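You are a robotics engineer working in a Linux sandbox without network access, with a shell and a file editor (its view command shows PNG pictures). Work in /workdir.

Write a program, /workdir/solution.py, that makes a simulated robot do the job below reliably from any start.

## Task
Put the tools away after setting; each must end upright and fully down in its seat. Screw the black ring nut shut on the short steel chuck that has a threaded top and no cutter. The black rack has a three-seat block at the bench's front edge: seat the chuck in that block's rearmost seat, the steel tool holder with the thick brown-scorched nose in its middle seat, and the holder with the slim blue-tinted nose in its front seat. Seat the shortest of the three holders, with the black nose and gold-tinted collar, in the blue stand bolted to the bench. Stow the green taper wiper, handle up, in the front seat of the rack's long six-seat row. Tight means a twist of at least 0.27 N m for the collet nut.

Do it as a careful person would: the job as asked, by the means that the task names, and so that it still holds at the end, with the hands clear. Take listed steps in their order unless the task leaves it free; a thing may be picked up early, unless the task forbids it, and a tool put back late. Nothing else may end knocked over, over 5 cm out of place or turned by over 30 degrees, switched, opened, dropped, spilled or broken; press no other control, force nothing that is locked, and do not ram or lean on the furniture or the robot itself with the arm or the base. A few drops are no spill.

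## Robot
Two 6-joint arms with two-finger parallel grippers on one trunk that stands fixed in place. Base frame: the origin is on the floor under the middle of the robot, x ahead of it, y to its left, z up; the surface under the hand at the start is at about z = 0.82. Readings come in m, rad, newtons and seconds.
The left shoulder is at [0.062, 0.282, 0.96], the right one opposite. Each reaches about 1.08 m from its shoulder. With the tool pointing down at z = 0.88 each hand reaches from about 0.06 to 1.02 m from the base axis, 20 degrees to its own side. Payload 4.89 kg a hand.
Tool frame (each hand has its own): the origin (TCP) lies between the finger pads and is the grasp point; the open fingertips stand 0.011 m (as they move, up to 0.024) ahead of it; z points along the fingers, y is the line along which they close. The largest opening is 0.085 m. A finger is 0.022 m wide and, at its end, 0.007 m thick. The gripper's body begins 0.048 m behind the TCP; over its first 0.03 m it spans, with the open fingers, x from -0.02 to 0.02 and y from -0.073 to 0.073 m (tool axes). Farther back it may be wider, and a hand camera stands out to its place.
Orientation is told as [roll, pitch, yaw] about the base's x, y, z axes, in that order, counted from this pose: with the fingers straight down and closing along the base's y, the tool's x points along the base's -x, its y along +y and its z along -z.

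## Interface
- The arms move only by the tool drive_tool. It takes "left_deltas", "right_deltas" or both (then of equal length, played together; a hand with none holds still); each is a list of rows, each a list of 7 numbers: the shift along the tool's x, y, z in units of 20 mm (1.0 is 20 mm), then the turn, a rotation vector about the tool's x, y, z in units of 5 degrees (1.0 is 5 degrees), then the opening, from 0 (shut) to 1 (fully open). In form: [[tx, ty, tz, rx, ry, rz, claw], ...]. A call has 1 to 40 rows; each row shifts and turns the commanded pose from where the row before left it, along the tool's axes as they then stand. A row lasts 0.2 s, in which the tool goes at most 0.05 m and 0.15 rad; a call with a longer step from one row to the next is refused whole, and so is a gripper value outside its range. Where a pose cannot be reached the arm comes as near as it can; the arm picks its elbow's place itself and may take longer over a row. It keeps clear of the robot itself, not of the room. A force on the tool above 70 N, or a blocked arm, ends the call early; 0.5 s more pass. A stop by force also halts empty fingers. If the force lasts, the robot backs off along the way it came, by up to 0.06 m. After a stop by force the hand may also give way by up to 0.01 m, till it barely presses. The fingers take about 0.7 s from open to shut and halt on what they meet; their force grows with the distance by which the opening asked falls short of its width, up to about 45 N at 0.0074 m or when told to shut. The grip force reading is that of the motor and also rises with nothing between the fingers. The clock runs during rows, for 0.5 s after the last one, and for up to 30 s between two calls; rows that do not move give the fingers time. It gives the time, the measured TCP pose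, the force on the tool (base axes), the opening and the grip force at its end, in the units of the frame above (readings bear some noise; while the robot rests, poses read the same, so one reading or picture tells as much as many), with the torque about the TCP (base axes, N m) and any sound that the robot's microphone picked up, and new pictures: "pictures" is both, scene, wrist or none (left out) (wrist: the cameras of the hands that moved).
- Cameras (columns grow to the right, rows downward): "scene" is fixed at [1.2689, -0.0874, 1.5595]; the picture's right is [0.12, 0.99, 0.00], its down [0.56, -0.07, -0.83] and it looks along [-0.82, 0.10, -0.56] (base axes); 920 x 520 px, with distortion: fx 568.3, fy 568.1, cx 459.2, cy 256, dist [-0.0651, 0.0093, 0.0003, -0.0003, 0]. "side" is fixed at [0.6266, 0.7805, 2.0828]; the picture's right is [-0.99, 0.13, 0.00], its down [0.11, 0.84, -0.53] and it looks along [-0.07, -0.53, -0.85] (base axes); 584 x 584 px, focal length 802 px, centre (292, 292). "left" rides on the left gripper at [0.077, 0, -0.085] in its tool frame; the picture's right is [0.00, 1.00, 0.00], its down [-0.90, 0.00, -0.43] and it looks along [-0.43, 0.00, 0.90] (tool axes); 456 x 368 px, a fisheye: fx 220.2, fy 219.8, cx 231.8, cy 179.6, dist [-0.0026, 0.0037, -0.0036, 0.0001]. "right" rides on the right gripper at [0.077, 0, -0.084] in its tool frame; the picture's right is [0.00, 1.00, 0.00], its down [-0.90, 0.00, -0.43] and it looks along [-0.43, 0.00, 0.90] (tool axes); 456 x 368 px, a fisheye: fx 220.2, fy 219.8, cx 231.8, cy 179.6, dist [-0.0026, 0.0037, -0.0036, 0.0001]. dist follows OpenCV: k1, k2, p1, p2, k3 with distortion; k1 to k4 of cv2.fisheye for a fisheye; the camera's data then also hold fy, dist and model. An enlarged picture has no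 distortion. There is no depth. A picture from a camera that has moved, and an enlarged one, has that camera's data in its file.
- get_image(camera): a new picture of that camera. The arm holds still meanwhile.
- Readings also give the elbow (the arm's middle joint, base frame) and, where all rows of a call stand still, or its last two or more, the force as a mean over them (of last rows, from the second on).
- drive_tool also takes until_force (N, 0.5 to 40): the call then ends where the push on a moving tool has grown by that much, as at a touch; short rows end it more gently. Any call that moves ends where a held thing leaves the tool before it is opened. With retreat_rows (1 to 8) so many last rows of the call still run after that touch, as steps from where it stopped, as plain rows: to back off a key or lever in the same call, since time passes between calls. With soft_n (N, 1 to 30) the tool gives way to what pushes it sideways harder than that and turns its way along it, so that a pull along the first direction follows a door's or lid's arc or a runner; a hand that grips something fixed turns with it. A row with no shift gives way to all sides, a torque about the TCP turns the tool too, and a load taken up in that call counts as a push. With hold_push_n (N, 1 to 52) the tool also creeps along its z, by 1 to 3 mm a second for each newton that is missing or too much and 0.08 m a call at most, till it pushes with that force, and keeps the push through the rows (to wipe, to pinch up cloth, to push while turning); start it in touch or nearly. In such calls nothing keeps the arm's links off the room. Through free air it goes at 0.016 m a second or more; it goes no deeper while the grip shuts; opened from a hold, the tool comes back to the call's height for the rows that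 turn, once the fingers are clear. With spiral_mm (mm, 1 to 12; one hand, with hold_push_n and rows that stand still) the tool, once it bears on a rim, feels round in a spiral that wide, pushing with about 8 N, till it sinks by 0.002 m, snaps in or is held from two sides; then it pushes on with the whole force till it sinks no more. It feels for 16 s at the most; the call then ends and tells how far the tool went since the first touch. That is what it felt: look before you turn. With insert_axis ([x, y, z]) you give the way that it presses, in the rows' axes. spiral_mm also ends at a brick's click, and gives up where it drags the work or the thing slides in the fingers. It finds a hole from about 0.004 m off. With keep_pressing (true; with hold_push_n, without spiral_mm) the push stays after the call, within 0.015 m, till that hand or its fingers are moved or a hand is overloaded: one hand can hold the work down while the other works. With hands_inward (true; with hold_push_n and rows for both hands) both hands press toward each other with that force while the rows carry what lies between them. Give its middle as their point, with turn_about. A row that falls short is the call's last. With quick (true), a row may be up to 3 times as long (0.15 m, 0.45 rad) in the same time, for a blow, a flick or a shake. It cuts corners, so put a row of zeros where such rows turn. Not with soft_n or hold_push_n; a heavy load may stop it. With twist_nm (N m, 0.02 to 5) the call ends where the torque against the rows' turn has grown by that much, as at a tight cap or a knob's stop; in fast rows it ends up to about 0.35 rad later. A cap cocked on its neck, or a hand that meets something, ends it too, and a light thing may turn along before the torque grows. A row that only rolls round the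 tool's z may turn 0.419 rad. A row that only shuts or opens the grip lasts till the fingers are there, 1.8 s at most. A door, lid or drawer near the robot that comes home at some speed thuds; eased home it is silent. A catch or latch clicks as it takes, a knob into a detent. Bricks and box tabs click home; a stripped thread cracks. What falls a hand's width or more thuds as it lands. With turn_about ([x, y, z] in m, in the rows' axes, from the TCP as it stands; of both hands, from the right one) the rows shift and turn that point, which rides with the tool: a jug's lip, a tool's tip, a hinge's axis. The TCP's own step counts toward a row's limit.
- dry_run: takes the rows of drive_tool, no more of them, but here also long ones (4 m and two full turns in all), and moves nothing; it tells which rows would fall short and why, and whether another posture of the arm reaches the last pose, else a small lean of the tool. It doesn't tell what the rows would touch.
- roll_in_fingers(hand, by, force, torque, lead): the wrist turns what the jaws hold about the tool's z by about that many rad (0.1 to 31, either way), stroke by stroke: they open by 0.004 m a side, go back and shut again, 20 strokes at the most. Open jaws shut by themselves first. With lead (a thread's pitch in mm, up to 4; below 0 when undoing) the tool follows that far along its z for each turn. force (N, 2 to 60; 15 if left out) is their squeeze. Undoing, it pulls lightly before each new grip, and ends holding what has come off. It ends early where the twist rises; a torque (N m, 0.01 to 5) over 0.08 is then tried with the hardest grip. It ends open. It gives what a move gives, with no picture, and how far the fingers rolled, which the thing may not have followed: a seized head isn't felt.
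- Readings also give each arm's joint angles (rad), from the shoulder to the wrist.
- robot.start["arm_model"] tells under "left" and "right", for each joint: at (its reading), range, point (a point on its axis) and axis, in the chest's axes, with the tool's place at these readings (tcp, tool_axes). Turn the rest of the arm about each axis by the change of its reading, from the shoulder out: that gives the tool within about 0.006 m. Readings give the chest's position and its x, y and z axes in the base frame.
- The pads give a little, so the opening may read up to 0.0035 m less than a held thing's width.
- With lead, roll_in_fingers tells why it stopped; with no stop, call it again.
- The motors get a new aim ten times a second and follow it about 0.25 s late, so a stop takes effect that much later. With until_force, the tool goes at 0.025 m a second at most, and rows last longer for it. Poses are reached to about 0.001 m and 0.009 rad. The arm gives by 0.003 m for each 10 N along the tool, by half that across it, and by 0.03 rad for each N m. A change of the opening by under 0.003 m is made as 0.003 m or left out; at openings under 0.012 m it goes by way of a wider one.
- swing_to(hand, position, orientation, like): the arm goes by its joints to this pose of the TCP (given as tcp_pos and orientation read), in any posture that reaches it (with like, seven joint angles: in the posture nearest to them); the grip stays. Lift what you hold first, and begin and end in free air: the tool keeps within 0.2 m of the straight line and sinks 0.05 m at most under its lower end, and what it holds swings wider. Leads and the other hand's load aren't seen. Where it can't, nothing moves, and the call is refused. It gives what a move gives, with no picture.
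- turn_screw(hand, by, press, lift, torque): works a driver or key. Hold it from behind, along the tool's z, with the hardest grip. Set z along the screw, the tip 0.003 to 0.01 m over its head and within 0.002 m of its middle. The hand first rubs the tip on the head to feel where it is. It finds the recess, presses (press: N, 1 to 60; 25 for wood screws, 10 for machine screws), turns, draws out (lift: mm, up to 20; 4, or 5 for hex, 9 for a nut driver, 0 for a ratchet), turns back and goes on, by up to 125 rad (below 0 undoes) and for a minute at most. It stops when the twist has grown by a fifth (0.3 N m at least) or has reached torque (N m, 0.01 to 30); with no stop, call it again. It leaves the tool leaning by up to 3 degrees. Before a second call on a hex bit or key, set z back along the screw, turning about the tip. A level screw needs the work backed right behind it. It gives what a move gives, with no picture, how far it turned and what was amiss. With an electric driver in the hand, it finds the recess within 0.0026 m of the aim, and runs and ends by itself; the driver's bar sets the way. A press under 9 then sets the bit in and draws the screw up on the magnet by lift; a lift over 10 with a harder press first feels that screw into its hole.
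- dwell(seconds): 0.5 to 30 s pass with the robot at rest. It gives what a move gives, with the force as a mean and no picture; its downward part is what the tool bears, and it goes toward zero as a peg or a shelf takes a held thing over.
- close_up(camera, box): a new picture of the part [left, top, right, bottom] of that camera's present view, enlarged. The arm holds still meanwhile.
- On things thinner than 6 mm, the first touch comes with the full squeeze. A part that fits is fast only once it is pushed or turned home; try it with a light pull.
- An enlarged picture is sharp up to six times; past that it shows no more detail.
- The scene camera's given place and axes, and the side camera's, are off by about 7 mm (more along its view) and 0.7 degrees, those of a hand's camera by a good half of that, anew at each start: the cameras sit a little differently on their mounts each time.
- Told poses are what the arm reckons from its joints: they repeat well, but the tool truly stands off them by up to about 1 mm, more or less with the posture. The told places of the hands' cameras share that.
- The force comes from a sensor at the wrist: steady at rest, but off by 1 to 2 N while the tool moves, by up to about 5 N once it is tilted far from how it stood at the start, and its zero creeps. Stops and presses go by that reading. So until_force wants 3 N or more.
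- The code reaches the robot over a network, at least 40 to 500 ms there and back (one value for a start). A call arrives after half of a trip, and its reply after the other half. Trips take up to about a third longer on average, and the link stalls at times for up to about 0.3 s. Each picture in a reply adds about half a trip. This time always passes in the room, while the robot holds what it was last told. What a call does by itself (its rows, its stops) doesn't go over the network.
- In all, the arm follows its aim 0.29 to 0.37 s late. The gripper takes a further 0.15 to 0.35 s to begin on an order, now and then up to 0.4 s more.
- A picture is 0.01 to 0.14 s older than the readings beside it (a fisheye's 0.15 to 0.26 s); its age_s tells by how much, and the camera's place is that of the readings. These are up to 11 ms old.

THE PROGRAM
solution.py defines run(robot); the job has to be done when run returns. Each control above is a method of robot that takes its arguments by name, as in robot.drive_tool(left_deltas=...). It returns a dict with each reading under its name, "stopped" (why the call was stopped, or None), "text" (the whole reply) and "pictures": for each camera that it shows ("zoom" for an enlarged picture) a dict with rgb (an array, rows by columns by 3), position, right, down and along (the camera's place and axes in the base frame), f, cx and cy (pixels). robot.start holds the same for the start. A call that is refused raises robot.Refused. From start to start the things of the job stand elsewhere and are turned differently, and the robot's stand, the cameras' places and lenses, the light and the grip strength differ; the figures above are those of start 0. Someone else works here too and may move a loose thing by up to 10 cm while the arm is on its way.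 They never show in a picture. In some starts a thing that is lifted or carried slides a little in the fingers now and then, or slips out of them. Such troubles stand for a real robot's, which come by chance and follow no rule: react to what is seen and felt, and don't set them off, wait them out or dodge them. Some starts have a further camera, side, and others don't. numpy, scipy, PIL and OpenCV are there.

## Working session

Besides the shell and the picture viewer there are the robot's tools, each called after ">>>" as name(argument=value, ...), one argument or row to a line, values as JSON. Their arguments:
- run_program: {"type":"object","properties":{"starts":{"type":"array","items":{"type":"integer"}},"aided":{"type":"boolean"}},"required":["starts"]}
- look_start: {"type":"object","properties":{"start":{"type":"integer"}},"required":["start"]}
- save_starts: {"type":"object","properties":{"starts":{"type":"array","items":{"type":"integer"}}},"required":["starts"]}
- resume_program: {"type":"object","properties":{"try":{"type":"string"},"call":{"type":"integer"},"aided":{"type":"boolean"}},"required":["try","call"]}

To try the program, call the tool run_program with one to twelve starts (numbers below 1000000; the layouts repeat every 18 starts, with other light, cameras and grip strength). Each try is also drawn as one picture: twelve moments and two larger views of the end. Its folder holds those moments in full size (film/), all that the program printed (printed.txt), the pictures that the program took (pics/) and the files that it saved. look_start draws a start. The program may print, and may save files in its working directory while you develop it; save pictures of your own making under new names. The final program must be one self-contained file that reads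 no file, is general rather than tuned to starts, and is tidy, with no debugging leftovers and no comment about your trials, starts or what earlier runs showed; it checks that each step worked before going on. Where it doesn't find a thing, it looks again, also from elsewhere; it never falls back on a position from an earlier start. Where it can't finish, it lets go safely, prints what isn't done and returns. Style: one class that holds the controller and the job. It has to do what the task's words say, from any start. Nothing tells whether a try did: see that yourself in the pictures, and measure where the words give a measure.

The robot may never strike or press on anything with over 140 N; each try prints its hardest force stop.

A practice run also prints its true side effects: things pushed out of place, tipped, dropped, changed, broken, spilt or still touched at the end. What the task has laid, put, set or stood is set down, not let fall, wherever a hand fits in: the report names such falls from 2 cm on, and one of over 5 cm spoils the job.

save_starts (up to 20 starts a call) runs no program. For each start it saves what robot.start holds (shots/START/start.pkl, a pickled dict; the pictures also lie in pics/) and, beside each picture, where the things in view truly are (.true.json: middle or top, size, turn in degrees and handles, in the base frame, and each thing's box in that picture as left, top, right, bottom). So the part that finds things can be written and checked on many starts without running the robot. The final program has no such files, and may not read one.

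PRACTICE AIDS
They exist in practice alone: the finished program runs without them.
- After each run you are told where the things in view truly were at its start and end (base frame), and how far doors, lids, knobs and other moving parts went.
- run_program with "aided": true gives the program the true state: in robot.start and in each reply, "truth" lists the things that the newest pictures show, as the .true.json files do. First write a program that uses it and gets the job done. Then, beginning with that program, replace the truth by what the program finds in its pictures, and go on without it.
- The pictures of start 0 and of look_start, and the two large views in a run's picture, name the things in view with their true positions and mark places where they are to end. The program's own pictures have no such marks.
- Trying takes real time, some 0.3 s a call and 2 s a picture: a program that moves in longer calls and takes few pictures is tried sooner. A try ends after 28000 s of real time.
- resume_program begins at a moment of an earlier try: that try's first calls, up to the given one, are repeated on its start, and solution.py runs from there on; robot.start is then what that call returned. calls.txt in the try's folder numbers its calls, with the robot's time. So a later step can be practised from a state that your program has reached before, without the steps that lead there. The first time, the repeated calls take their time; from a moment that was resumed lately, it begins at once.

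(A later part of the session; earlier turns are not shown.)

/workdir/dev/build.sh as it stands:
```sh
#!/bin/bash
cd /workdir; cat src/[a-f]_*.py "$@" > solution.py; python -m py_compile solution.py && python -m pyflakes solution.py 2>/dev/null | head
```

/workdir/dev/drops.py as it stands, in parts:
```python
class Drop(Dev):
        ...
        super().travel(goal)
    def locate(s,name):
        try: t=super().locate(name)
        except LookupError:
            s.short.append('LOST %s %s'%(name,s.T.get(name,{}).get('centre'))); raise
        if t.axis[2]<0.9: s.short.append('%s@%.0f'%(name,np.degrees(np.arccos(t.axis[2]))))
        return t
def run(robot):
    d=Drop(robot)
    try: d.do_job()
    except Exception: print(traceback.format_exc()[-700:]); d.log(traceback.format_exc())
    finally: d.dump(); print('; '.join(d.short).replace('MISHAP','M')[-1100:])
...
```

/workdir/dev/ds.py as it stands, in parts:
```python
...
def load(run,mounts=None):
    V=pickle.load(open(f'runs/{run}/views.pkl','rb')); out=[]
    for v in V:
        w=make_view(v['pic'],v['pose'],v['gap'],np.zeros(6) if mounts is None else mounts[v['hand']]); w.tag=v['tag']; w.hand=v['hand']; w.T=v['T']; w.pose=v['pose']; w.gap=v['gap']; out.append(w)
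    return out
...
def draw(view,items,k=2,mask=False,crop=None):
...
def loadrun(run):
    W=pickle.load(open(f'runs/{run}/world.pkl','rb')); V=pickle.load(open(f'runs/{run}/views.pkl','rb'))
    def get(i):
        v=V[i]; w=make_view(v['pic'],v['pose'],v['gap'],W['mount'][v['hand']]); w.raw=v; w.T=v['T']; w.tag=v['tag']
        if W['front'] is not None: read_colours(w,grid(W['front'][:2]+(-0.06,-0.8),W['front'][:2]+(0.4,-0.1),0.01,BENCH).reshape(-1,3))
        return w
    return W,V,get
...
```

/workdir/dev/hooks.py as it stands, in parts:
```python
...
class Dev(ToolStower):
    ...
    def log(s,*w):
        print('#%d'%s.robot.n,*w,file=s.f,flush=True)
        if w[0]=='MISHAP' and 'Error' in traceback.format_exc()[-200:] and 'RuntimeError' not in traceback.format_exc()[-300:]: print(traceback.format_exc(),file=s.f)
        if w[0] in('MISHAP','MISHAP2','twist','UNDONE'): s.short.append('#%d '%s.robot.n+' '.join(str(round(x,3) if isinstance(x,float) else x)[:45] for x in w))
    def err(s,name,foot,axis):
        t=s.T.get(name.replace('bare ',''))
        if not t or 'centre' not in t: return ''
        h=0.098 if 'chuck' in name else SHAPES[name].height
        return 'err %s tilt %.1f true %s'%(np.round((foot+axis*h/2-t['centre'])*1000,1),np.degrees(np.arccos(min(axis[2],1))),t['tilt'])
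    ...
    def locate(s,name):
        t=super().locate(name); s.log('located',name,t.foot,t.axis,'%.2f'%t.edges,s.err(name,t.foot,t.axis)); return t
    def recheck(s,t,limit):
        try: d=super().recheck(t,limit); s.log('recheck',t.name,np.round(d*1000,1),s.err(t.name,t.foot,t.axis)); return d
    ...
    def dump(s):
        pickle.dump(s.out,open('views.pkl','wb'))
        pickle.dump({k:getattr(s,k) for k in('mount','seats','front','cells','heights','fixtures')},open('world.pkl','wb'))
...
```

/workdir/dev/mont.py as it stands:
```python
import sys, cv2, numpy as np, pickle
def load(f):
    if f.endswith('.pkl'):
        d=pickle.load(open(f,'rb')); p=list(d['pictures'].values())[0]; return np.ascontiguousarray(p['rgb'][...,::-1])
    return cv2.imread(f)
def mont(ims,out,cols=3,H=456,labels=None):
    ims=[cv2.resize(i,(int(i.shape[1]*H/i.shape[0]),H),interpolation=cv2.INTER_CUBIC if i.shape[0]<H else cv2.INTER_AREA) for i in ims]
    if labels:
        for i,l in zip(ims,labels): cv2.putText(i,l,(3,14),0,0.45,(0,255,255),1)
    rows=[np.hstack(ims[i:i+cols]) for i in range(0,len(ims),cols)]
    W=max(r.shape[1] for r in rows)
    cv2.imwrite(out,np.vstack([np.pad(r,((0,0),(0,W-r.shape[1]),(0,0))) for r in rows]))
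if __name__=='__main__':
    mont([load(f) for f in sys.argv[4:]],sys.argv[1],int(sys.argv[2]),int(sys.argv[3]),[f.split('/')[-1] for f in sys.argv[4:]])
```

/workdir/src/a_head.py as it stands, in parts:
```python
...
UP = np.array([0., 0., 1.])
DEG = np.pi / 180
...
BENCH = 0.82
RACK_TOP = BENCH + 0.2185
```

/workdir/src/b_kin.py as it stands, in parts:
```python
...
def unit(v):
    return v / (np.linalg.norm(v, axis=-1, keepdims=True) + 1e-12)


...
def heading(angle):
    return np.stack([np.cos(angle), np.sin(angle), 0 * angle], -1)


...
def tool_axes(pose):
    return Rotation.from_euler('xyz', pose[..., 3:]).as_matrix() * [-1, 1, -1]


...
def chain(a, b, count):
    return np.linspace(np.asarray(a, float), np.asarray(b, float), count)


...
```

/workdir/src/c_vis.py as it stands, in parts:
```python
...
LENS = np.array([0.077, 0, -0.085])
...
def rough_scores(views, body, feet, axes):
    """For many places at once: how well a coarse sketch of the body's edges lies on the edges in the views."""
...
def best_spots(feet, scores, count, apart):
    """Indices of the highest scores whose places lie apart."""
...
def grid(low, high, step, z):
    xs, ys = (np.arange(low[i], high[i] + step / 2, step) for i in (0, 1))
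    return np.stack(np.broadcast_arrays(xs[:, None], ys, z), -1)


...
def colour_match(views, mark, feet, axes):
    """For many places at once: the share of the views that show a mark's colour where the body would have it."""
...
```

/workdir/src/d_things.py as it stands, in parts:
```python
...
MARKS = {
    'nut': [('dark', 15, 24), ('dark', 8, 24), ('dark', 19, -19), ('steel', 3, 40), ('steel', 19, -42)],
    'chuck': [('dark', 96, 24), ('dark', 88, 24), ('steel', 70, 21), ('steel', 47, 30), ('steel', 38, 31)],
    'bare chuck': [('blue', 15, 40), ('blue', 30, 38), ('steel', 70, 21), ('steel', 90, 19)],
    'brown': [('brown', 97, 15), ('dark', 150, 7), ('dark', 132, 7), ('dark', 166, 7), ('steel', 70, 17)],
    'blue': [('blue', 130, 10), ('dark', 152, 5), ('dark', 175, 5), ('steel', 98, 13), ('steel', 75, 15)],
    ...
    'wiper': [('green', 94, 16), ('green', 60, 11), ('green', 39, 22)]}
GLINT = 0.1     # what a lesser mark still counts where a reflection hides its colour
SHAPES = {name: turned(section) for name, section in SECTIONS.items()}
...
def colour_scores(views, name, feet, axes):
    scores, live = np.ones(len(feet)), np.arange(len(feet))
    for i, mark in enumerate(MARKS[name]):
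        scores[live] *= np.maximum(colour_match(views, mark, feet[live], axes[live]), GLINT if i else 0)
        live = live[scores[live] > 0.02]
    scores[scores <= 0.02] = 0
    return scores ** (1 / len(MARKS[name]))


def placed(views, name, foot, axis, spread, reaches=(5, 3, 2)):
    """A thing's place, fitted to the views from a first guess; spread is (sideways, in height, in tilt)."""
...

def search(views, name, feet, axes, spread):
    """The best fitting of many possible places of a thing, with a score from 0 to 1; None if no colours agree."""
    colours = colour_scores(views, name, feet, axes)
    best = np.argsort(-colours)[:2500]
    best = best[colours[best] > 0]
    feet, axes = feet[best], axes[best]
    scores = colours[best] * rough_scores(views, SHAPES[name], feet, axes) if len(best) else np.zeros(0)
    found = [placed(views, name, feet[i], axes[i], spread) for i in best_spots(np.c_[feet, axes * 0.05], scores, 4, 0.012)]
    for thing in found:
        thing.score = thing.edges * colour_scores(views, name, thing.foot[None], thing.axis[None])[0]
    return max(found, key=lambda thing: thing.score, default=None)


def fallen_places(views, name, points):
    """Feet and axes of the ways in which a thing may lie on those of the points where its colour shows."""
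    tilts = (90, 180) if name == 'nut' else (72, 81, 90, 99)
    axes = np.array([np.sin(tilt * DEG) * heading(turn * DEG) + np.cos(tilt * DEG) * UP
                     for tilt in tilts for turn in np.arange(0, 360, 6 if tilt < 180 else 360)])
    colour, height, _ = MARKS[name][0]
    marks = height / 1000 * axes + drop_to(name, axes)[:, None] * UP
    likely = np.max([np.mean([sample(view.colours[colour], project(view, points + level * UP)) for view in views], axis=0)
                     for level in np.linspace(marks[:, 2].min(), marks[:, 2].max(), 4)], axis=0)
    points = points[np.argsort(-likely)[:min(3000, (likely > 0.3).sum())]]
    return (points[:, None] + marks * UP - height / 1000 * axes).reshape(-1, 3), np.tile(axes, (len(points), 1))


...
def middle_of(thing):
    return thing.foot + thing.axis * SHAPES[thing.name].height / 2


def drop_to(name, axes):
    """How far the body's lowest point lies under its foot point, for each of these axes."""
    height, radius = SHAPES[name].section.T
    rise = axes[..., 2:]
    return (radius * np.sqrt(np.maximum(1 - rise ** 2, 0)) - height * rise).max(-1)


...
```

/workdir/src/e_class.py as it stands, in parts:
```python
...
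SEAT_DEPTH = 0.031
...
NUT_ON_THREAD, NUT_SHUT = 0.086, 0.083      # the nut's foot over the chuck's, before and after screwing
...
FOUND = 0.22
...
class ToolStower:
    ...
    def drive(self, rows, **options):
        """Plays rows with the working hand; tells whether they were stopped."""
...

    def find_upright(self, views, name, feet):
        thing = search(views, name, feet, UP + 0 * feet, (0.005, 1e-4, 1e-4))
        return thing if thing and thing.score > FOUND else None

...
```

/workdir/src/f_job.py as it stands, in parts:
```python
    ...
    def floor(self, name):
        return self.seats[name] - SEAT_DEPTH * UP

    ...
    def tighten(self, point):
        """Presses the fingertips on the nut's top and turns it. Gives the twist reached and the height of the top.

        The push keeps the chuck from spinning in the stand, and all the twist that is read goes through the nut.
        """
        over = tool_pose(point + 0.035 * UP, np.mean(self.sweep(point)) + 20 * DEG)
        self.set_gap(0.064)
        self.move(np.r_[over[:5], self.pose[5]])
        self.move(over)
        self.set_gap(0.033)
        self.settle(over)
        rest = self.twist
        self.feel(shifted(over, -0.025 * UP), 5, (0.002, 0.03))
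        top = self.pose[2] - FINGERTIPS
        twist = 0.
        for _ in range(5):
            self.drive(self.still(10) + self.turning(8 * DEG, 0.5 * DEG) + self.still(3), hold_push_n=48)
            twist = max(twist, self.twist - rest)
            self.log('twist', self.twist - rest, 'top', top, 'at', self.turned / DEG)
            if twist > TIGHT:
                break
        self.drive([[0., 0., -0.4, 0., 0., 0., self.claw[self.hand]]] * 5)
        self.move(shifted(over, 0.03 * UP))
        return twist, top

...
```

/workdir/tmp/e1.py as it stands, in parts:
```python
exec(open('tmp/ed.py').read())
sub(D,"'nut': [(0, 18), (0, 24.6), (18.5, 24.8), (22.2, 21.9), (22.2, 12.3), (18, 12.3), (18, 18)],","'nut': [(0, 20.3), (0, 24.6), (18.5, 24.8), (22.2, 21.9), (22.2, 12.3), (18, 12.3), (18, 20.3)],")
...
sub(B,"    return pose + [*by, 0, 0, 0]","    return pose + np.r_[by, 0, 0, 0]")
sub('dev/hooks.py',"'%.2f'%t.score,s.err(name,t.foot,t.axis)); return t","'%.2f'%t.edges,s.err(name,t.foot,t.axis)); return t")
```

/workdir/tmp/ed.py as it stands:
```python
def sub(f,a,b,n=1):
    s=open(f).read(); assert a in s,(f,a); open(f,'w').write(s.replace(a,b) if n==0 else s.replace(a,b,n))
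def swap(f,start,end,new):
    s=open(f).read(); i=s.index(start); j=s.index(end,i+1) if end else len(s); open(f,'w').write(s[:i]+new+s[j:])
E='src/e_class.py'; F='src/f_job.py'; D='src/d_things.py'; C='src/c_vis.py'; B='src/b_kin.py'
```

View /workdir/tmp/o.png

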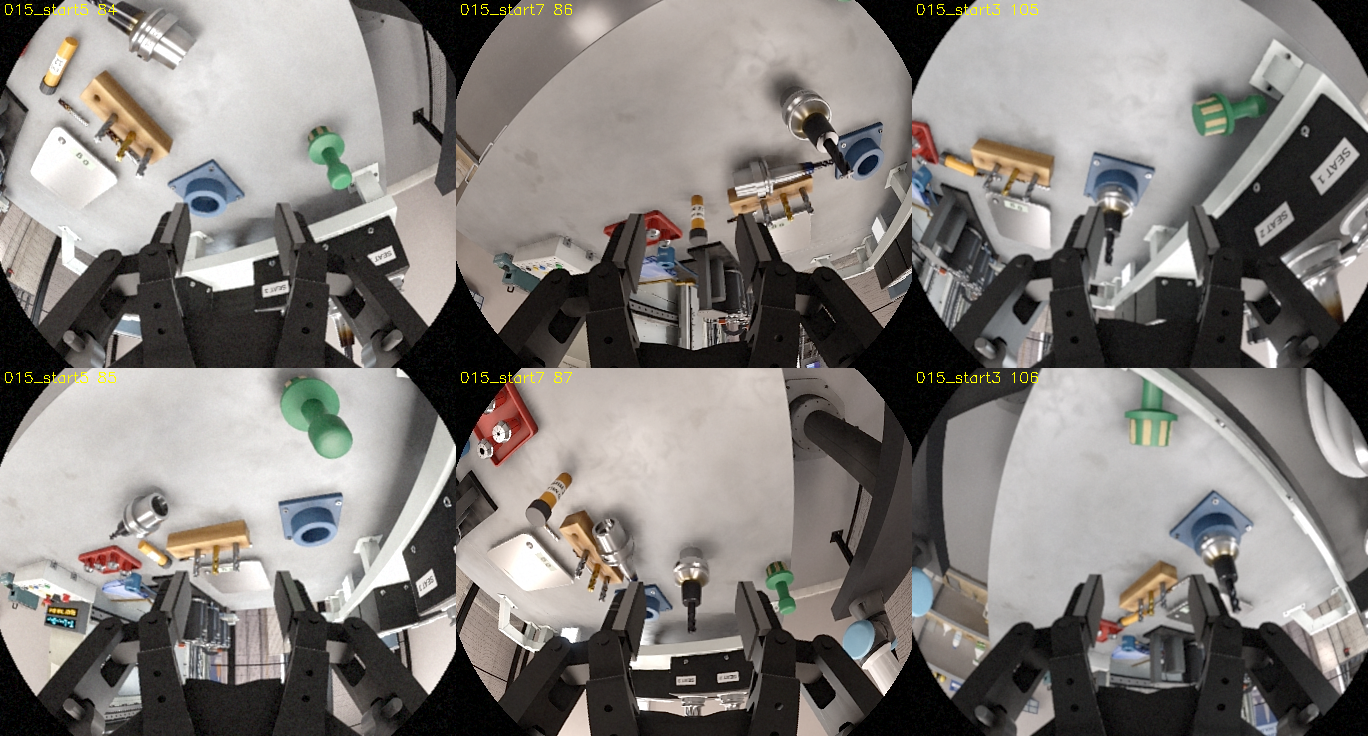

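```bash
cd /workdir && sed -n 110,126p runs/015_start5/log.txt | cut -c1-330; cat > tmp/b4.py <<'E'
exec(open('dev/ds.py').read())
W,V,get=loadrun('015_start5')
idx=[i for i,v in enumerate(V) if 280<v['n']<330]
print([(i,V[i]['tag'][:14]) for i in idx])
c=np.array([0.658,-0.226,0.852])
for sel in ([84,85],idx[2:7],idx[7:9],idx[9:13],idx[13:15]):
    views=[get(i) for i in sel]
    pts=grid(c-0.12,c+0.12,0.004,BENCH).reshape(-1,3)
    t0=time.time(); feet,axes=fallen_places(views,'black',pts); t=search(views,'black',feet,axes,(0.008,0.008,0.15))
    print(sel,len(feet),t and (middle_of(t),t.axis,round(t.edges,2),round(t.score,2)),round(time.time()-t0,1))
    best=None
    for a in np.arange(0,360,10)*DEG:
        ax=heading(a); p=placed(views,'black',c-ax*0.077,ax,(0.003,0.001,0.08),(8,4,2))
        if best is None or p.edges>best.edges: best=p
    print('   true',middle_of(best),best.axis,round(best.edges,2),[round(colour_match(views,m,best.foot[None],best.axis[None])[0],2) for m in MARKS['black']])
E
python tmp/b4.py
```

```text
   #94 t208 l 3  [0.7704, 0.0705, 0.9411] [ -0.2  -0.2 143.8] F [0.0, 0.1, 0.9] T [0.0, 0.01, 0.0] gap 0.064 0.0 
   #95 t209 l 2  [0.7696, 0.0703, 0.9402] [  0.1   0.2 143.2] F [0.3, 0.1, 0.5] T [-0.01, 0.06, -0.01] gap 0.064 0.0 
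   #96 t212 l 1  [0.7696, 0.0703, 0.9403] [  0.1   0.2 143.2] F [0.3, 0.2, 0.4] T [0.0, 0.05, -0.01] gap 0.0496 43.4 
   #97 t213 l 16 {'hold_push_n': 12, 'twist_nm': 0.14} [0.7695, 0.0703, 0.9386] [-0.1 -0.1 73.4] F [0.1, -0.2, 0.6] T [0.07, -0.01, -0.1] gap 0.0486 40.1 stopped in row 6 (left hand): the torque grew by the amount asked; the commanded pose is n
   #98 t215 l 1  [0.7694, 0.0703, 0.9397] [-0.1 -0.1 73.5] F [0.5, -0.3, 0.5] T [0.05, 0.08, -0.01] gap 0.0643 0.2 
   #99 t216 l 4  [0.7697, 0.0702, 0.9744] [-0.1 -0.1 73.5] F [-0.1, -0.1, 0.2] T [0.01, -0.01, -0.01] gap 0.0643 0.1 
   #100 t220 l 12  [0.7686, 0.07, 0.9746] [-0.1 -0.1  3.5] F [-0.7, -0.4, 0.1] T [0.05, -0.1, 0.0] gap 0.0643 0.0 
   #101 t221 l 1  [0.7686, 0.07, 0.9746] [-0.1 -0.1  3.5] F [-0.6, -0.2, 0.2] T [0.03, -0.09, -0.01] gap 0.0333 0.1 
   #102 t224 l 13 {'until_force': 5} [0.7687, 0.0697, 0.9618] [-0.1  0.   3.5] F [-0.6, 0.4, 1.1] T [-0.03, -0.01, -0.01] gap 0.0333 0.2 stopped in row 10 (left hand): the force on the tool changed by as much as was asked; the 
   #103 t226 l 29 {'hold_push_n': 48} [0.7691, 0.0705, 0.9616] [0.  0.1 3.5] F [0.3, -0.1, 1.3] T [0.08, -0.07, -0.03] gap 0.0358 0.4 stopped in row 8 (left hand): the force on the tool passed its limit at 70 N (the readings
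#103 twist -0.019999999999999997 top 0.9383 at 708.6342010178021
   #104 t233 l 29 {'hold_push_n': 48} [0.7692, 0.0697, 0.9616] [ 0.5 -0.6 -3.8] F [-7.9, 0.9, 48.4] T [0.36, 0.62, 0.35] gap 0.0336 8.6 
#104 twist 0.36 top 0.9383 at 708.6342010178021
   #105 t239 l 29 {'hold_push_n': 48} [0.7693, 0.0701, 0.9616] [  0.2  -0.4 -11.7] F [-8.4, 1.9, 46.9] T [0.24, 0.49, 0.47] gap 0.0333 7.7 
#105 twist 0.48 top 0.9383 at 708.6342010178021
   #106 t241 l 5  [0.7693, 0.07, 0.9762] [  0.2  -0.3 -12.5] F [0.4, -0.2, 0.1] T [0.04, 0.06, -0.02] gap 0.0314 0.1 
   #107 t243 l 6  [0.7693, 0.0699, 1.005] [0.  0.  3.4] F [0.0, 0.1, 0.0] T [-0.02, 0.0, -0.02] gap 0.0314 0.1 
[(84, 'look_around<lo'), (85, 'look_around<lo'), (86, 'look_from<over'), (87, 'look_from<over'), (88, 'look_from<over'), (89, 'look_from<over'), (90, 'look_from<over'), (91, 'look_around<lo'), (92, 'look_around<lo'), (93, 'look_from<over'), (94, 'look_from<over'), (95, 'look_from<over'), (96, 'look_from<over'), (97, 'look_around<lo'), (98, 'look_around<lo'), (99, 'look_from<over'), (100, 'look_from<over'), (101, 'look_from<over'), (102, 'look_from<over'), (103, 'look_from<over'), (104, 'look_around<lo'), (105, 'look_around<lo')]
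[84, 85] 128160 (array([ 0.658, -0.225,  0.851]), array([ 0.276, -0.961, -0.008]), np.float64(0.51), np.float64(0.27)) 0.3
   true [ 0.658 -0.225  0.851] [ 0.276 -0.961 -0.005] 0.51 [np.float64(0.91), np.float64(0.24), np.float64(0.24), np.float64(0.89), np.float64(0.95)]
[86, 87, 88, 89, 90] 38640 (array([ 0.658, -0.226,  0.85 ]), array([ 0.272, -0.962, -0.015]), np.float64(0.43), np.float64(0.25)) 0.3
   true [ 0.658 -0.226  0.851] [ 0.275 -0.961 -0.016] 0.43 [np.float64(0.58), np.float64(0.38), np.float64(0.38), np.float64(0.75), np.float64(0.98)]
[91, 92] 72720 (array([ 0.658, -0.226,  0.851]), array([ 0.273, -0.962,  0.009]), np.float64(0.46), np.float64(0.23)) 0.2
   true [ 0.658 -0.226  0.851] [ 0.269 -0.963  0.015] 0.46 [np.float64(0.89), np.float64(0.24), np.float64(0.19), np.float64(0.91), np.float64(0.95)]
[93, 94, 95, 96] 46800 (array([ 0.658, -0.225,  0.851]), array([ 0.275, -0.961, -0.016]), np.float64(0.44), np.float64(0.3)) 0.2
   true [ 0.658 -0.225  0.851] [ 0.278 -0.96  -0.009] 0.44 [np.float64(0.6), np.float64(0.62), np.float64(0.63), np.float64(0.69), np.float64(0.97)]
[97, 98] 74400 (array([ 0.658, -0.226,  0.851]), array([ 0.271, -0.962,  0.009]), np.float64(0.47), np.float64(0.26)) 0.2
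   true [ 0.658 -0.226  0.852] [ 0.267 -0.964  0.016] 0.47 [np.float64(0.91), np.float64(0.28), np.float64(0.26), np.float64(0.91), np.float64(0.95)]
```

```bash
cd /workdir && cat > tmp/b5.py <<'E'
exec(open('dev/ds.py').read())
def cands(views,name,feet,axes,spread):
    colours = colour_scores(views, name, feet, axes)
    best = np.argsort(-colours)[:2500]; best = best[colours[best] > 0]
    feet, axes = feet[best], axes[best]
    scores = colours[best] * rough_scores(views, SHAPES[name], feet, axes) if len(best) else np.zeros(0)
    found = [placed(views, name, feet[i], axes[i], spread) for i in best_spots(np.c_[feet, axes * 0.05], scores, 4, 0.012)]
    for t in found: t.col=colour_scores(views, name, t.foot[None], t.axis[None])[0]
    return found
out=[]
for run in sys.argv[2:]:
    W,V,get=loadrun(run)
    idx=[i for i,v in enumerate(V) if v['tag']=='look_around<locate']
    pairs=[(a,b) for a,b in zip(idx[::2],idx[1::2]) if b==a+1]
    seen=[]
    for a,b in pairs:
        views=[get(a),get(b)]; T=V[b]['T']
        key=tuple(np.round(V[b]['pose'],2)); 
        if key in seen: continue
        seen.append(key)
        ax=tool_axes(V[b]['pose']); near=V[b]['pose'][:3]+ax@(LENS+0.3*unit(np.array([-0.2,0,1])))
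        pts=grid(near-0.17,near+0.17,0.003,BENCH).reshape(-1,3)
        for name in ('nut','chuck','brown','blue','black','wiper'):
            if name not in T: continue
            if name=='chuck' and 'chuck' not in V[b]['things'] and 'bare chuck' in V[b]['things']: continue
            c=np.array(T[name]['centre']); tilt=T[name]['tilt']
            inside=np.abs(c-near)[:2].max()<0.1 and c[2]<0.93
            for kind,p in (('in',pts),('out',pts[np.linalg.norm((pts-c)[:,:2],axis=1)>0.13])):
                if kind=='in' and not inside: continue
                for mode,(f,x),sp in (('up',(p,UP+0*p),(0.005,0.003,0.03)),('fall',fallen_places(views,name,p),(0.008,0.008,0.15))):
                    for t in cands(views,name,f,x,sp):
                        d=np.linalg.norm(middle_of(t)-c); ok=d<0.008 and abs(np.degrees(np.arccos(min(t.axis[2],1)))-tilt)<8
                        other=[k for k in ('nut','chuck','brown','blue','black','wiper') if k!=name and k in T and np.linalg.norm(middle_of(t)-T[k]['centre'])<0.07]
                        out.append((run,a,name,kind,mode,ok,d,t.edges,t.col,other,np.linalg.norm((c-near)[:2])))
pickle.dump(out,open(sys.argv[1],'wb'))
E
(python tmp/b5.py tmp/c1.pkl 015_start0 015_start3 & python tmp/b5.py tmp/c2.pkl 015_start5 015_start7; wait); cat > tmp/b6.py <<'E'
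import pickle,numpy as np,collections
O=pickle.load(open('tmp/c1.pkl','rb'))+pickle.load(open('tmp/c2.pkl','rb'))
for name in ('nut','chuck','brown','blue','black','wiper'):
    G=collections.defaultdict(list)
    for o in O:
        if o[2]==name and o[3]=='in' and o[10]<0.03: G[o[0],o[1]].append(o)
    tr=[max([(o[7]*o[8],o[7],o[8],o[4]) for o in g if o[5]] or [(0,0,0,str(k))]) for k,g in G.items()]
    print(name,'TRUE',' '.join('%.2f/%.2f%s'%(e,c,m[0] if e else m) for _,e,c,m in sorted(tr)[:7]))
    fa=sorted([(o[7]*o[8],o[7],o[8],o[4][0],','.join(o[9])) for o in O if o[2]==name and o[6]>0.06],reverse=True)
    print('   FALSE',' '.join('%.2f/%.2f%s%s'%f[1:] for f in fa[:5]),'| by edges',' '.join('%.2f/%.2f%s%s'%f[1:] for f in sorted(fa,key=lambda f:-f[1])[:4]))
E
python tmp/b6.py
```

```text
nut TRUE 0.00/0.00('015_start0', 31) 0.00/0.00('015_start0', 42) 0.00/0.00('015_start3', 31) 0.00/0.00('015_start3', 36) 0.00/0.00('015_start5', 31) 0.00/0.00('015_start5', 36) 0.00/0.00('015_start7', 31)
   FALSE 0.46/0.77f 0.48/0.74f 0.46/0.77f 0.45/0.76f 0.44/0.74f | by edges 0.55/0.00f 0.48/0.74f 0.46/0.77f 0.46/0.77f
chuck TRUE 0.00/0.00('015_start0', 31) 0.00/0.00('015_start3', 31) 0.00/0.00('015_start5', 31) 0.23/0.86f 0.23/0.87f 0.36/0.64u 0.31/0.76u
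   FALSE 0.31/0.88ublack 0.30/0.78ublack 0.28/0.83ublack 0.28/0.82ublack 0.28/0.80ublack | by edges 0.36/0.58ublack 0.36/0.58ublack 0.33/0.49ublack 0.33/0.49ublack
brown TRUE 0.44/0.77f 0.49/0.70f 0.47/0.76f 0.40/0.95u 0.40/0.95u 0.42/0.95u 0.42/0.95u
   FALSE 0.26/0.76ublack 0.25/0.74fblue 0.26/0.73ublack 0.22/0.83ublack 0.25/0.73ublack | by edges 0.39/0.00ublack 0.31/0.00ublack 0.27/0.00ublack 0.27/0.00ublack
blue TRUE 0.47/0.66f 0.45/0.77f 0.53/0.67f 0.50/0.73f 0.49/0.75f 0.40/0.95u 0.51/0.76f
   FALSE 0.20/0.72f 0.17/0.81f 0.19/0.69f 0.20/0.65f 0.22/0.59ublack | by edges 0.26/0.00f 0.24/0.51fbrown 0.24/0.51fbrown 0.22/0.59ublack
black TRUE 0.44/0.81u 0.42/0.90u 0.42/0.95u 0.44/0.93u 0.47/0.92u 0.46/0.95u 0.50/0.94u
   FALSE 0.24/0.90fbrown 0.41/0.51ubrown 0.31/0.67unut,chuck 0.22/0.92f 0.40/0.50ubrown | by edges 0.41/0.51ubrown 0.40/0.50ubrown 0.39/0.00ubrown 0.37/0.49ubrown
wiper TRUE 0.41/0.95f 0.50/0.95u 0.52/0.95f 0.52/0.95f 0.52/0.95f 0.52/0.95f 0.58/0.95u
   FALSE 0.24/0.44fblue 0.21/0.48fblue 0.24/0.40fblue 0.22/0.43fblue 0.22/0.44fblue | by edges 0.26/0.30f 0.25/0.00fblue 0.25/0.00f 0.25/0.00f
```

```bash
cd /workdir && cat > tmp/b7.py <<'E'
exec(open('dev/ds.py').read())
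exec(open('tmp/b5.py').read().split('out=[]')[0].split('\n',1)[1])
O=pickle.load(open('tmp/c1.pkl','rb'))+pickle.load(open('tmp/c2.pkl','rb'))
sel=[];seen=set()
for o in sorted([o for o in O if o[2]=='nut' and o[6]>0.06],key=lambda o:-o[7]*o[8]):
    if (o[0],o[1]) not in seen and len(seen)<5: seen.add((o[0],o[1])); sel.append(o); print(o)
seen=set()
for o in O:
    if o[2]=='chuck' and o[5] and o[4]=='fall' and o[3]=='in' and o[10]<0.1 and (o[0],o[1]) not in seen and o[7]<0.4 and o[0]!='015_start3': seen.add((o[0],o[1])); sel.append(o); print(o)
ims=[]
for run,a,name,kind,mode,*_ in sel[:8]:
    W,V,get=loadrun(run); b=a+1; views=[get(a),get(b)]; c=np.array(V[b]['T'][name]['centre'])
    ax=tool_axes(V[b]['pose']); near=V[b]['pose'][:3]+ax@(LENS+0.3*unit(np.array([-0.2,0,1])))
    p=grid(near-0.17,near+0.17,0.003,BENCH).reshape(-1,3)
    if name=='nut': p=p[np.linalg.norm((p-c)[:,:2],axis=1)>0.13]
    t=max(cands(views,name,*fallen_places(views,name,p),(0.008,0.008,0.15)),key=lambda t:t.edges*t.col)
    print(run,a,name,middle_of(t),t.axis,round(t.edges,2),round(t.col,2))
    ims.append(np.vstack([cv2.resize(draw(v,[(SHAPES[name],t.foot,t.axis)],4,crop=True),(190,190)) for v in views]))
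cv2.imwrite('tmp/o.png',np.hstack(ims))
E
python tmp/b7.py | cut -c1-200
```

```text
('015_start0', 60, 'nut', 'out', 'fall', np.False_, np.float64(0.7365613817876187), np.float64(0.46179504130672466), np.float64(0.7730628524632813), [], np.float64(0.7594771851441954))
('015_start0', 49, 'nut', 'out', 'fall', np.False_, np.float64(0.6941514625524658), np.float64(0.4785711906915973), np.float64(0.7402618884613328), [], np.float64(0.7084756114430761))
('015_start0', 54, 'nut', 'out', 'fall', np.False_, np.float64(0.7203318262960399), np.float64(0.4365483294915604), np.float64(0.7402955234541299), [], np.float64(0.7082465060963048))
('015_start0', 102, 'nut', 'out', 'fall', np.False_, np.float64(0.3135874616594864), np.float64(0.3406773558057181), np.float64(0.7299115765054257), [], np.float64(0.2563072526447903))
('015_start3', 100, 'nut', 'out', 'fall', np.False_, np.float64(0.30777538791969905), np.float64(0.36695799838929793), np.float64(0.6758682919442591), [], np.float64(0.20895532182777388))
('015_start0', 38, 'chuck', 'in', 'fall', np.True_, np.float64(0.0030632484017464696), np.float64(0.383201896987852), np.float64(0.6913343477980333), ['nut'], np.float64(0.0032736459928922137))
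('015_start7', 43, 'chuck', 'in', 'fall', np.True_, np.float64(0.0048491377724652505), np.float64(0.23013126140395834), np.float64(0.8702422690945841), ['nut'], np.float64(0.005202035842028913))
('015_start7', 56, 'chuck', 'in', 'fall', np.True_, np.float64(0.005241083085572844), np.float64(0.22768731323643238), np.float64(0.8641811204020661), ['nut'], np.float64(0.0031539101260679415))
015_start0 60 nut [ 0.362 -0.309  0.846] [-0.994 -0.003  0.109] 0.46 0.77
015_start0 49 nut [ 0.364 -0.259  0.845] [-0.985  0.002  0.175] 0.48 0.74
015_start0 54 nut [ 0.363 -0.288  0.84 ] [-0.98   0.012  0.2  ] 0.44 0.74
015_start0 102 nut [0.488 0.279 0.839] [0.023 0.987 0.158] 0.34 0.73
015_start3 100 nut [0.513 0.267 0.834] [0.005 1.    0.03 ] 0.37 0.68
015_start0 38 chuck [ 0.648 -0.013  0.851] [-0.914 -0.405 -0.014] 0.38 0.69
015_start7 43 chuck [0.601 0.105 0.853] [-0.836 -0.546  0.062] 0.23 0.87
015_start7 56 chuck [0.601 0.105 0.853] [-0.829 -0.551  0.093] 0.23 0.86
```

View /workdir/tmp/o.png

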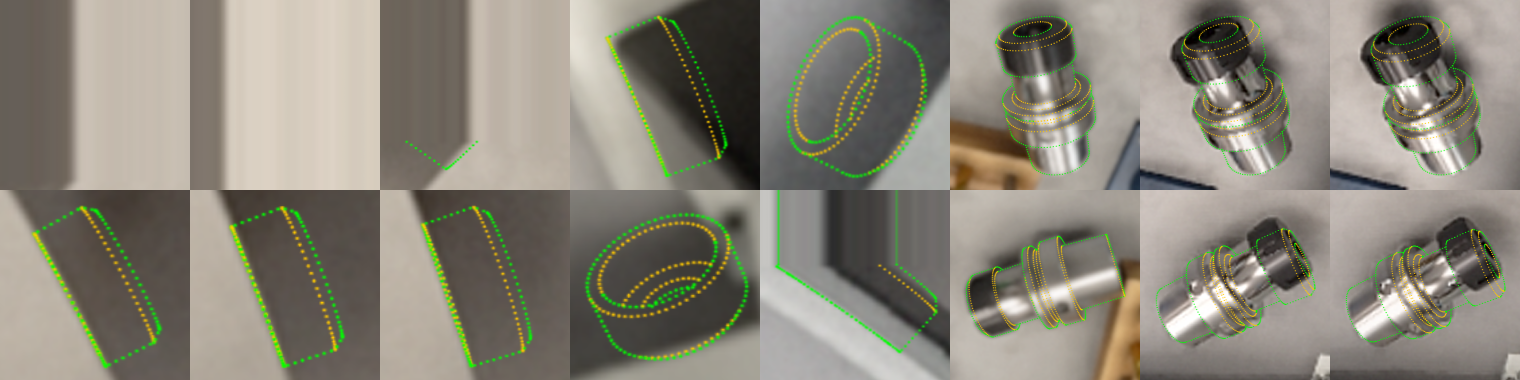

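```bash
cd /workdir && cat > tmp/e2.py <<'EOF'
exec(open('tmp/ed.py').read())
sub(D,"GLINT = 0.1     # what a lesser mark still counts where a reflection hides its colour","GLINT = (0.35, 0.1)     # what a lesser mark still counts where a reflection hides its colour: lying, standing")
sub(D,"""        scores[live] *= np.maximum(colour_match(views, mark, feet[live], axes[live]), GLINT if i else 0)
""","""        least = np.interp(np.abs(axes[live, 2]), (0.3, 0.9), GLINT) if i else 0
        scores[live] *= np.maximum(colour_match(views, mark, feet[live], axes[live]), least)
""")
swap(D,"def search(","def fallen_places",'''def search(views, name, feet, axes, spread, others=()):
    """The best fitting of many possible places of a thing, with a score from 0 to 1; None if no colours agree.

    Places that these other things take up are left out.
    """
    colours = colour_scores(views, name, feet, axes)
    for other in others:
        colours *= np.linalg.norm(feet + axes * SHAPES[name].height / 2 - core_of(other)[:, None], axis=2).min(0) > 0.027
    best = np.argsort(-colours)[:15000]
    best = best[colours[best] > 0]
    feet, axes = feet[best], axes[best]
    scores = colours[best] * rough_scores(views, SHAPES[name], feet, axes) if len(best) else np.zeros(0)
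    found = [placed(views, name, feet[i], axes[i], spread, reaches)
             for i in best_spots(np.c_[feet, axes * 0.05], scores, 5, 0.012) for reaches in ((5, 3, 2), (10, 6, 3, 2))]
    for thing in found:
        thing.score = thing.edges * colour_scores(views, name, thing.foot[None], thing.axis[None])[0]
    return max(found, key=lambda thing: thing.score, default=None)


''')
sub(D,'''def drop_to(''','''def core_of(thing):
    return chain(thing.foot, thing.foot + thing.axis * SHAPES[thing.name].height, 8)


def drop_to(''')
swap(E,"    def find_upright(","    def locate(",'''    def others(self, name):
        return [thing for other, thing in self.things.items() if other not in (name, 'bare chuck')]

    def find_upright(self, views, name, feet):
        thing = search(views, name, feet, UP + 0 * feet, (0.005, 1e-4, 1e-4))
        return thing if thing and thing.score > FOUND else None

    def find_anyhow(self, views, name, points):
        """A thing that stands or lies on one of these points, or sits in or on a seat or on the chuck."""
        points = points[points[:, 0] > self.front[0] - 0.075]
        perches = [rim - depth * UP for rim in self.seats.values() for depth in (0, SEAT_DEPTH)]
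        if name == 'nut':
            perches += [self.floor('black') + height * UP for height in (NUT_ON_THREAD, SHAPES['bare chuck'].height)]
        feet = np.vstack([points, *(grid(perch - 0.018, perch + 0.018, 0.003, perch[2]).reshape(-1, 3)
                                    for perch in perches)])
        upright = search(views, name, feet, UP + 0 * feet, (0.005, 0.003, 0.03), self.others(name))
        if upright and upright.score > 1.4 * FOUND and name != 'nut':
            return upright
        fallen = search(views, name, *fallen_places(views, name, points), (0.008, 0.008, 0.15), self.others(name))
        best = max(filter(None, (upright, fallen)), key=lambda thing: thing.score, default=None)
        return best if best and best.score > FOUND else None

    def find_near(self, views, name, points):
        """Looks for a thing over these points of the bench: on the bench itself, on low things, and on the rack."""
        rack = points[(np.abs(points[:, 1] - self.front[1] - 0.08) < 0.14) & (points[:, 0] > self.front[0] - 0.06)]
        raised = np.vstack([points + 0.013 * UP, points + 0.028 * UP, rack + (RACK_TOP - BENCH) * UP])
        return self.find_anyhow(views, name, points) or self.find_anyhow(views, name, raised)

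''')
sub(F,'''        twist = 0.
        for _ in range(5):''','''        twist = 0.
        self.drive([[0., 0., 0.1, 0., 0., 0., self.claw[self.hand]]] * 5)
        for _ in range(5):''')
EOF
python tmp/e2.py && cat > tmp/b8.py <<'E'
exec(open('dev/ds.py').read())
for run,name,a in (('015_start7','chuck',43),('015_start0','chuck',38),('015_start5','black',84),('015_start5','black',91),('015_start5','black',97),('015_start3','wiper',105),('015_start7','blue',86)):
    W,V,get=loadrun(run); views=[get(a),get(a+1)]; c=np.array(V[a+1]['T'][name]['centre']); t0=time.time()
    p=grid(c-0.17,c+0.17,0.003,BENCH).reshape(-1,3)
    t=search(views,name,*fallen_places(views,name,p),(0.008,0.008,0.15)); print(run,name,middle_of(t)-c,t.axis,'%.2f %.2f'%(t.edges,t.score),'%.1fs'%(time.time()-t0))
E
python tmp/b8.py
```

```text
015_start7 chuck [-0.004 -0.003 -0.   ] [-0.734 -0.679 -0.012] 0.52 0.35 1.9s
015_start0 chuck [-0.003 -0.001  0.   ] [-0.914 -0.405 -0.014] 0.38 0.27 1.0s
015_start5 black [ 0.     0.001 -0.001] [ 0.276 -0.961 -0.008] 0.51 0.32 1.1s
015_start5 black [ 0.     0.    -0.001] [ 0.273 -0.962  0.009] 0.46 0.28 1.0s
015_start5 black [ 0.     0.    -0.001] [ 0.273 -0.962  0.008] 0.47 0.29 0.8s
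015_start3 wiper [-0.002 -0.001  0.   ] [-0.513  0.833 -0.207] 0.50 0.46 0.8s
015_start7 blue [-0.001  0.001  0.   ] [0.127 0.992 0.   ] 0.45 0.36 1.3s
```

```bash
cd /workdir && python - <<'E'
exec(open('tmp/ed.py').read())
f='dev/hooks.py'
sub(f,"""        t=super().locate(name); s.log('located',name,t.foot,t.axis,'%.2f'%t.edges,s.err(name,t.foot,t.axis)); return t
""","""        old=s.things.get(name)
        try: t=super().locate(name)
        except LookupError:
            s.short.append('LOST %s %s'%(name,s.T.get(name,{}).get('centre'))); raise
        if t.axis[2]<0.9: s.short.append('%s@%.0f'%(name,np.degrees(np.arccos(t.axis[2]))))
        elif old is not None and np.linalg.norm(old.foot-t.foot)>0.015: s.short.append('%s moved %.2f'%(name,np.linalg.norm(old.foot-t.foot)))
        s.log('located',name,t.foot,t.axis,'%.2f'%t.edges,s.err(name,t.foot,t.axis)); return t
""")
sub(f,"""s.short.append('#%d '%s.robot.n+' '.join(str(round(x,3) if isinstance(x,float) else x)[:45] for x in w))""","""s.short.append('T%.2f'%w[1] if w[0]=='twist' else '#%d '%s.robot.n+' '.join(str(x).replace('the ','').replace(' in fingers','')[:45] for x in w if x!='MISHAP'))""")
swap('dev/drops.py',"    def locate(","def run(","")
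E
dev/build.sh dev/hooks.py
```

```text
(no output)
```

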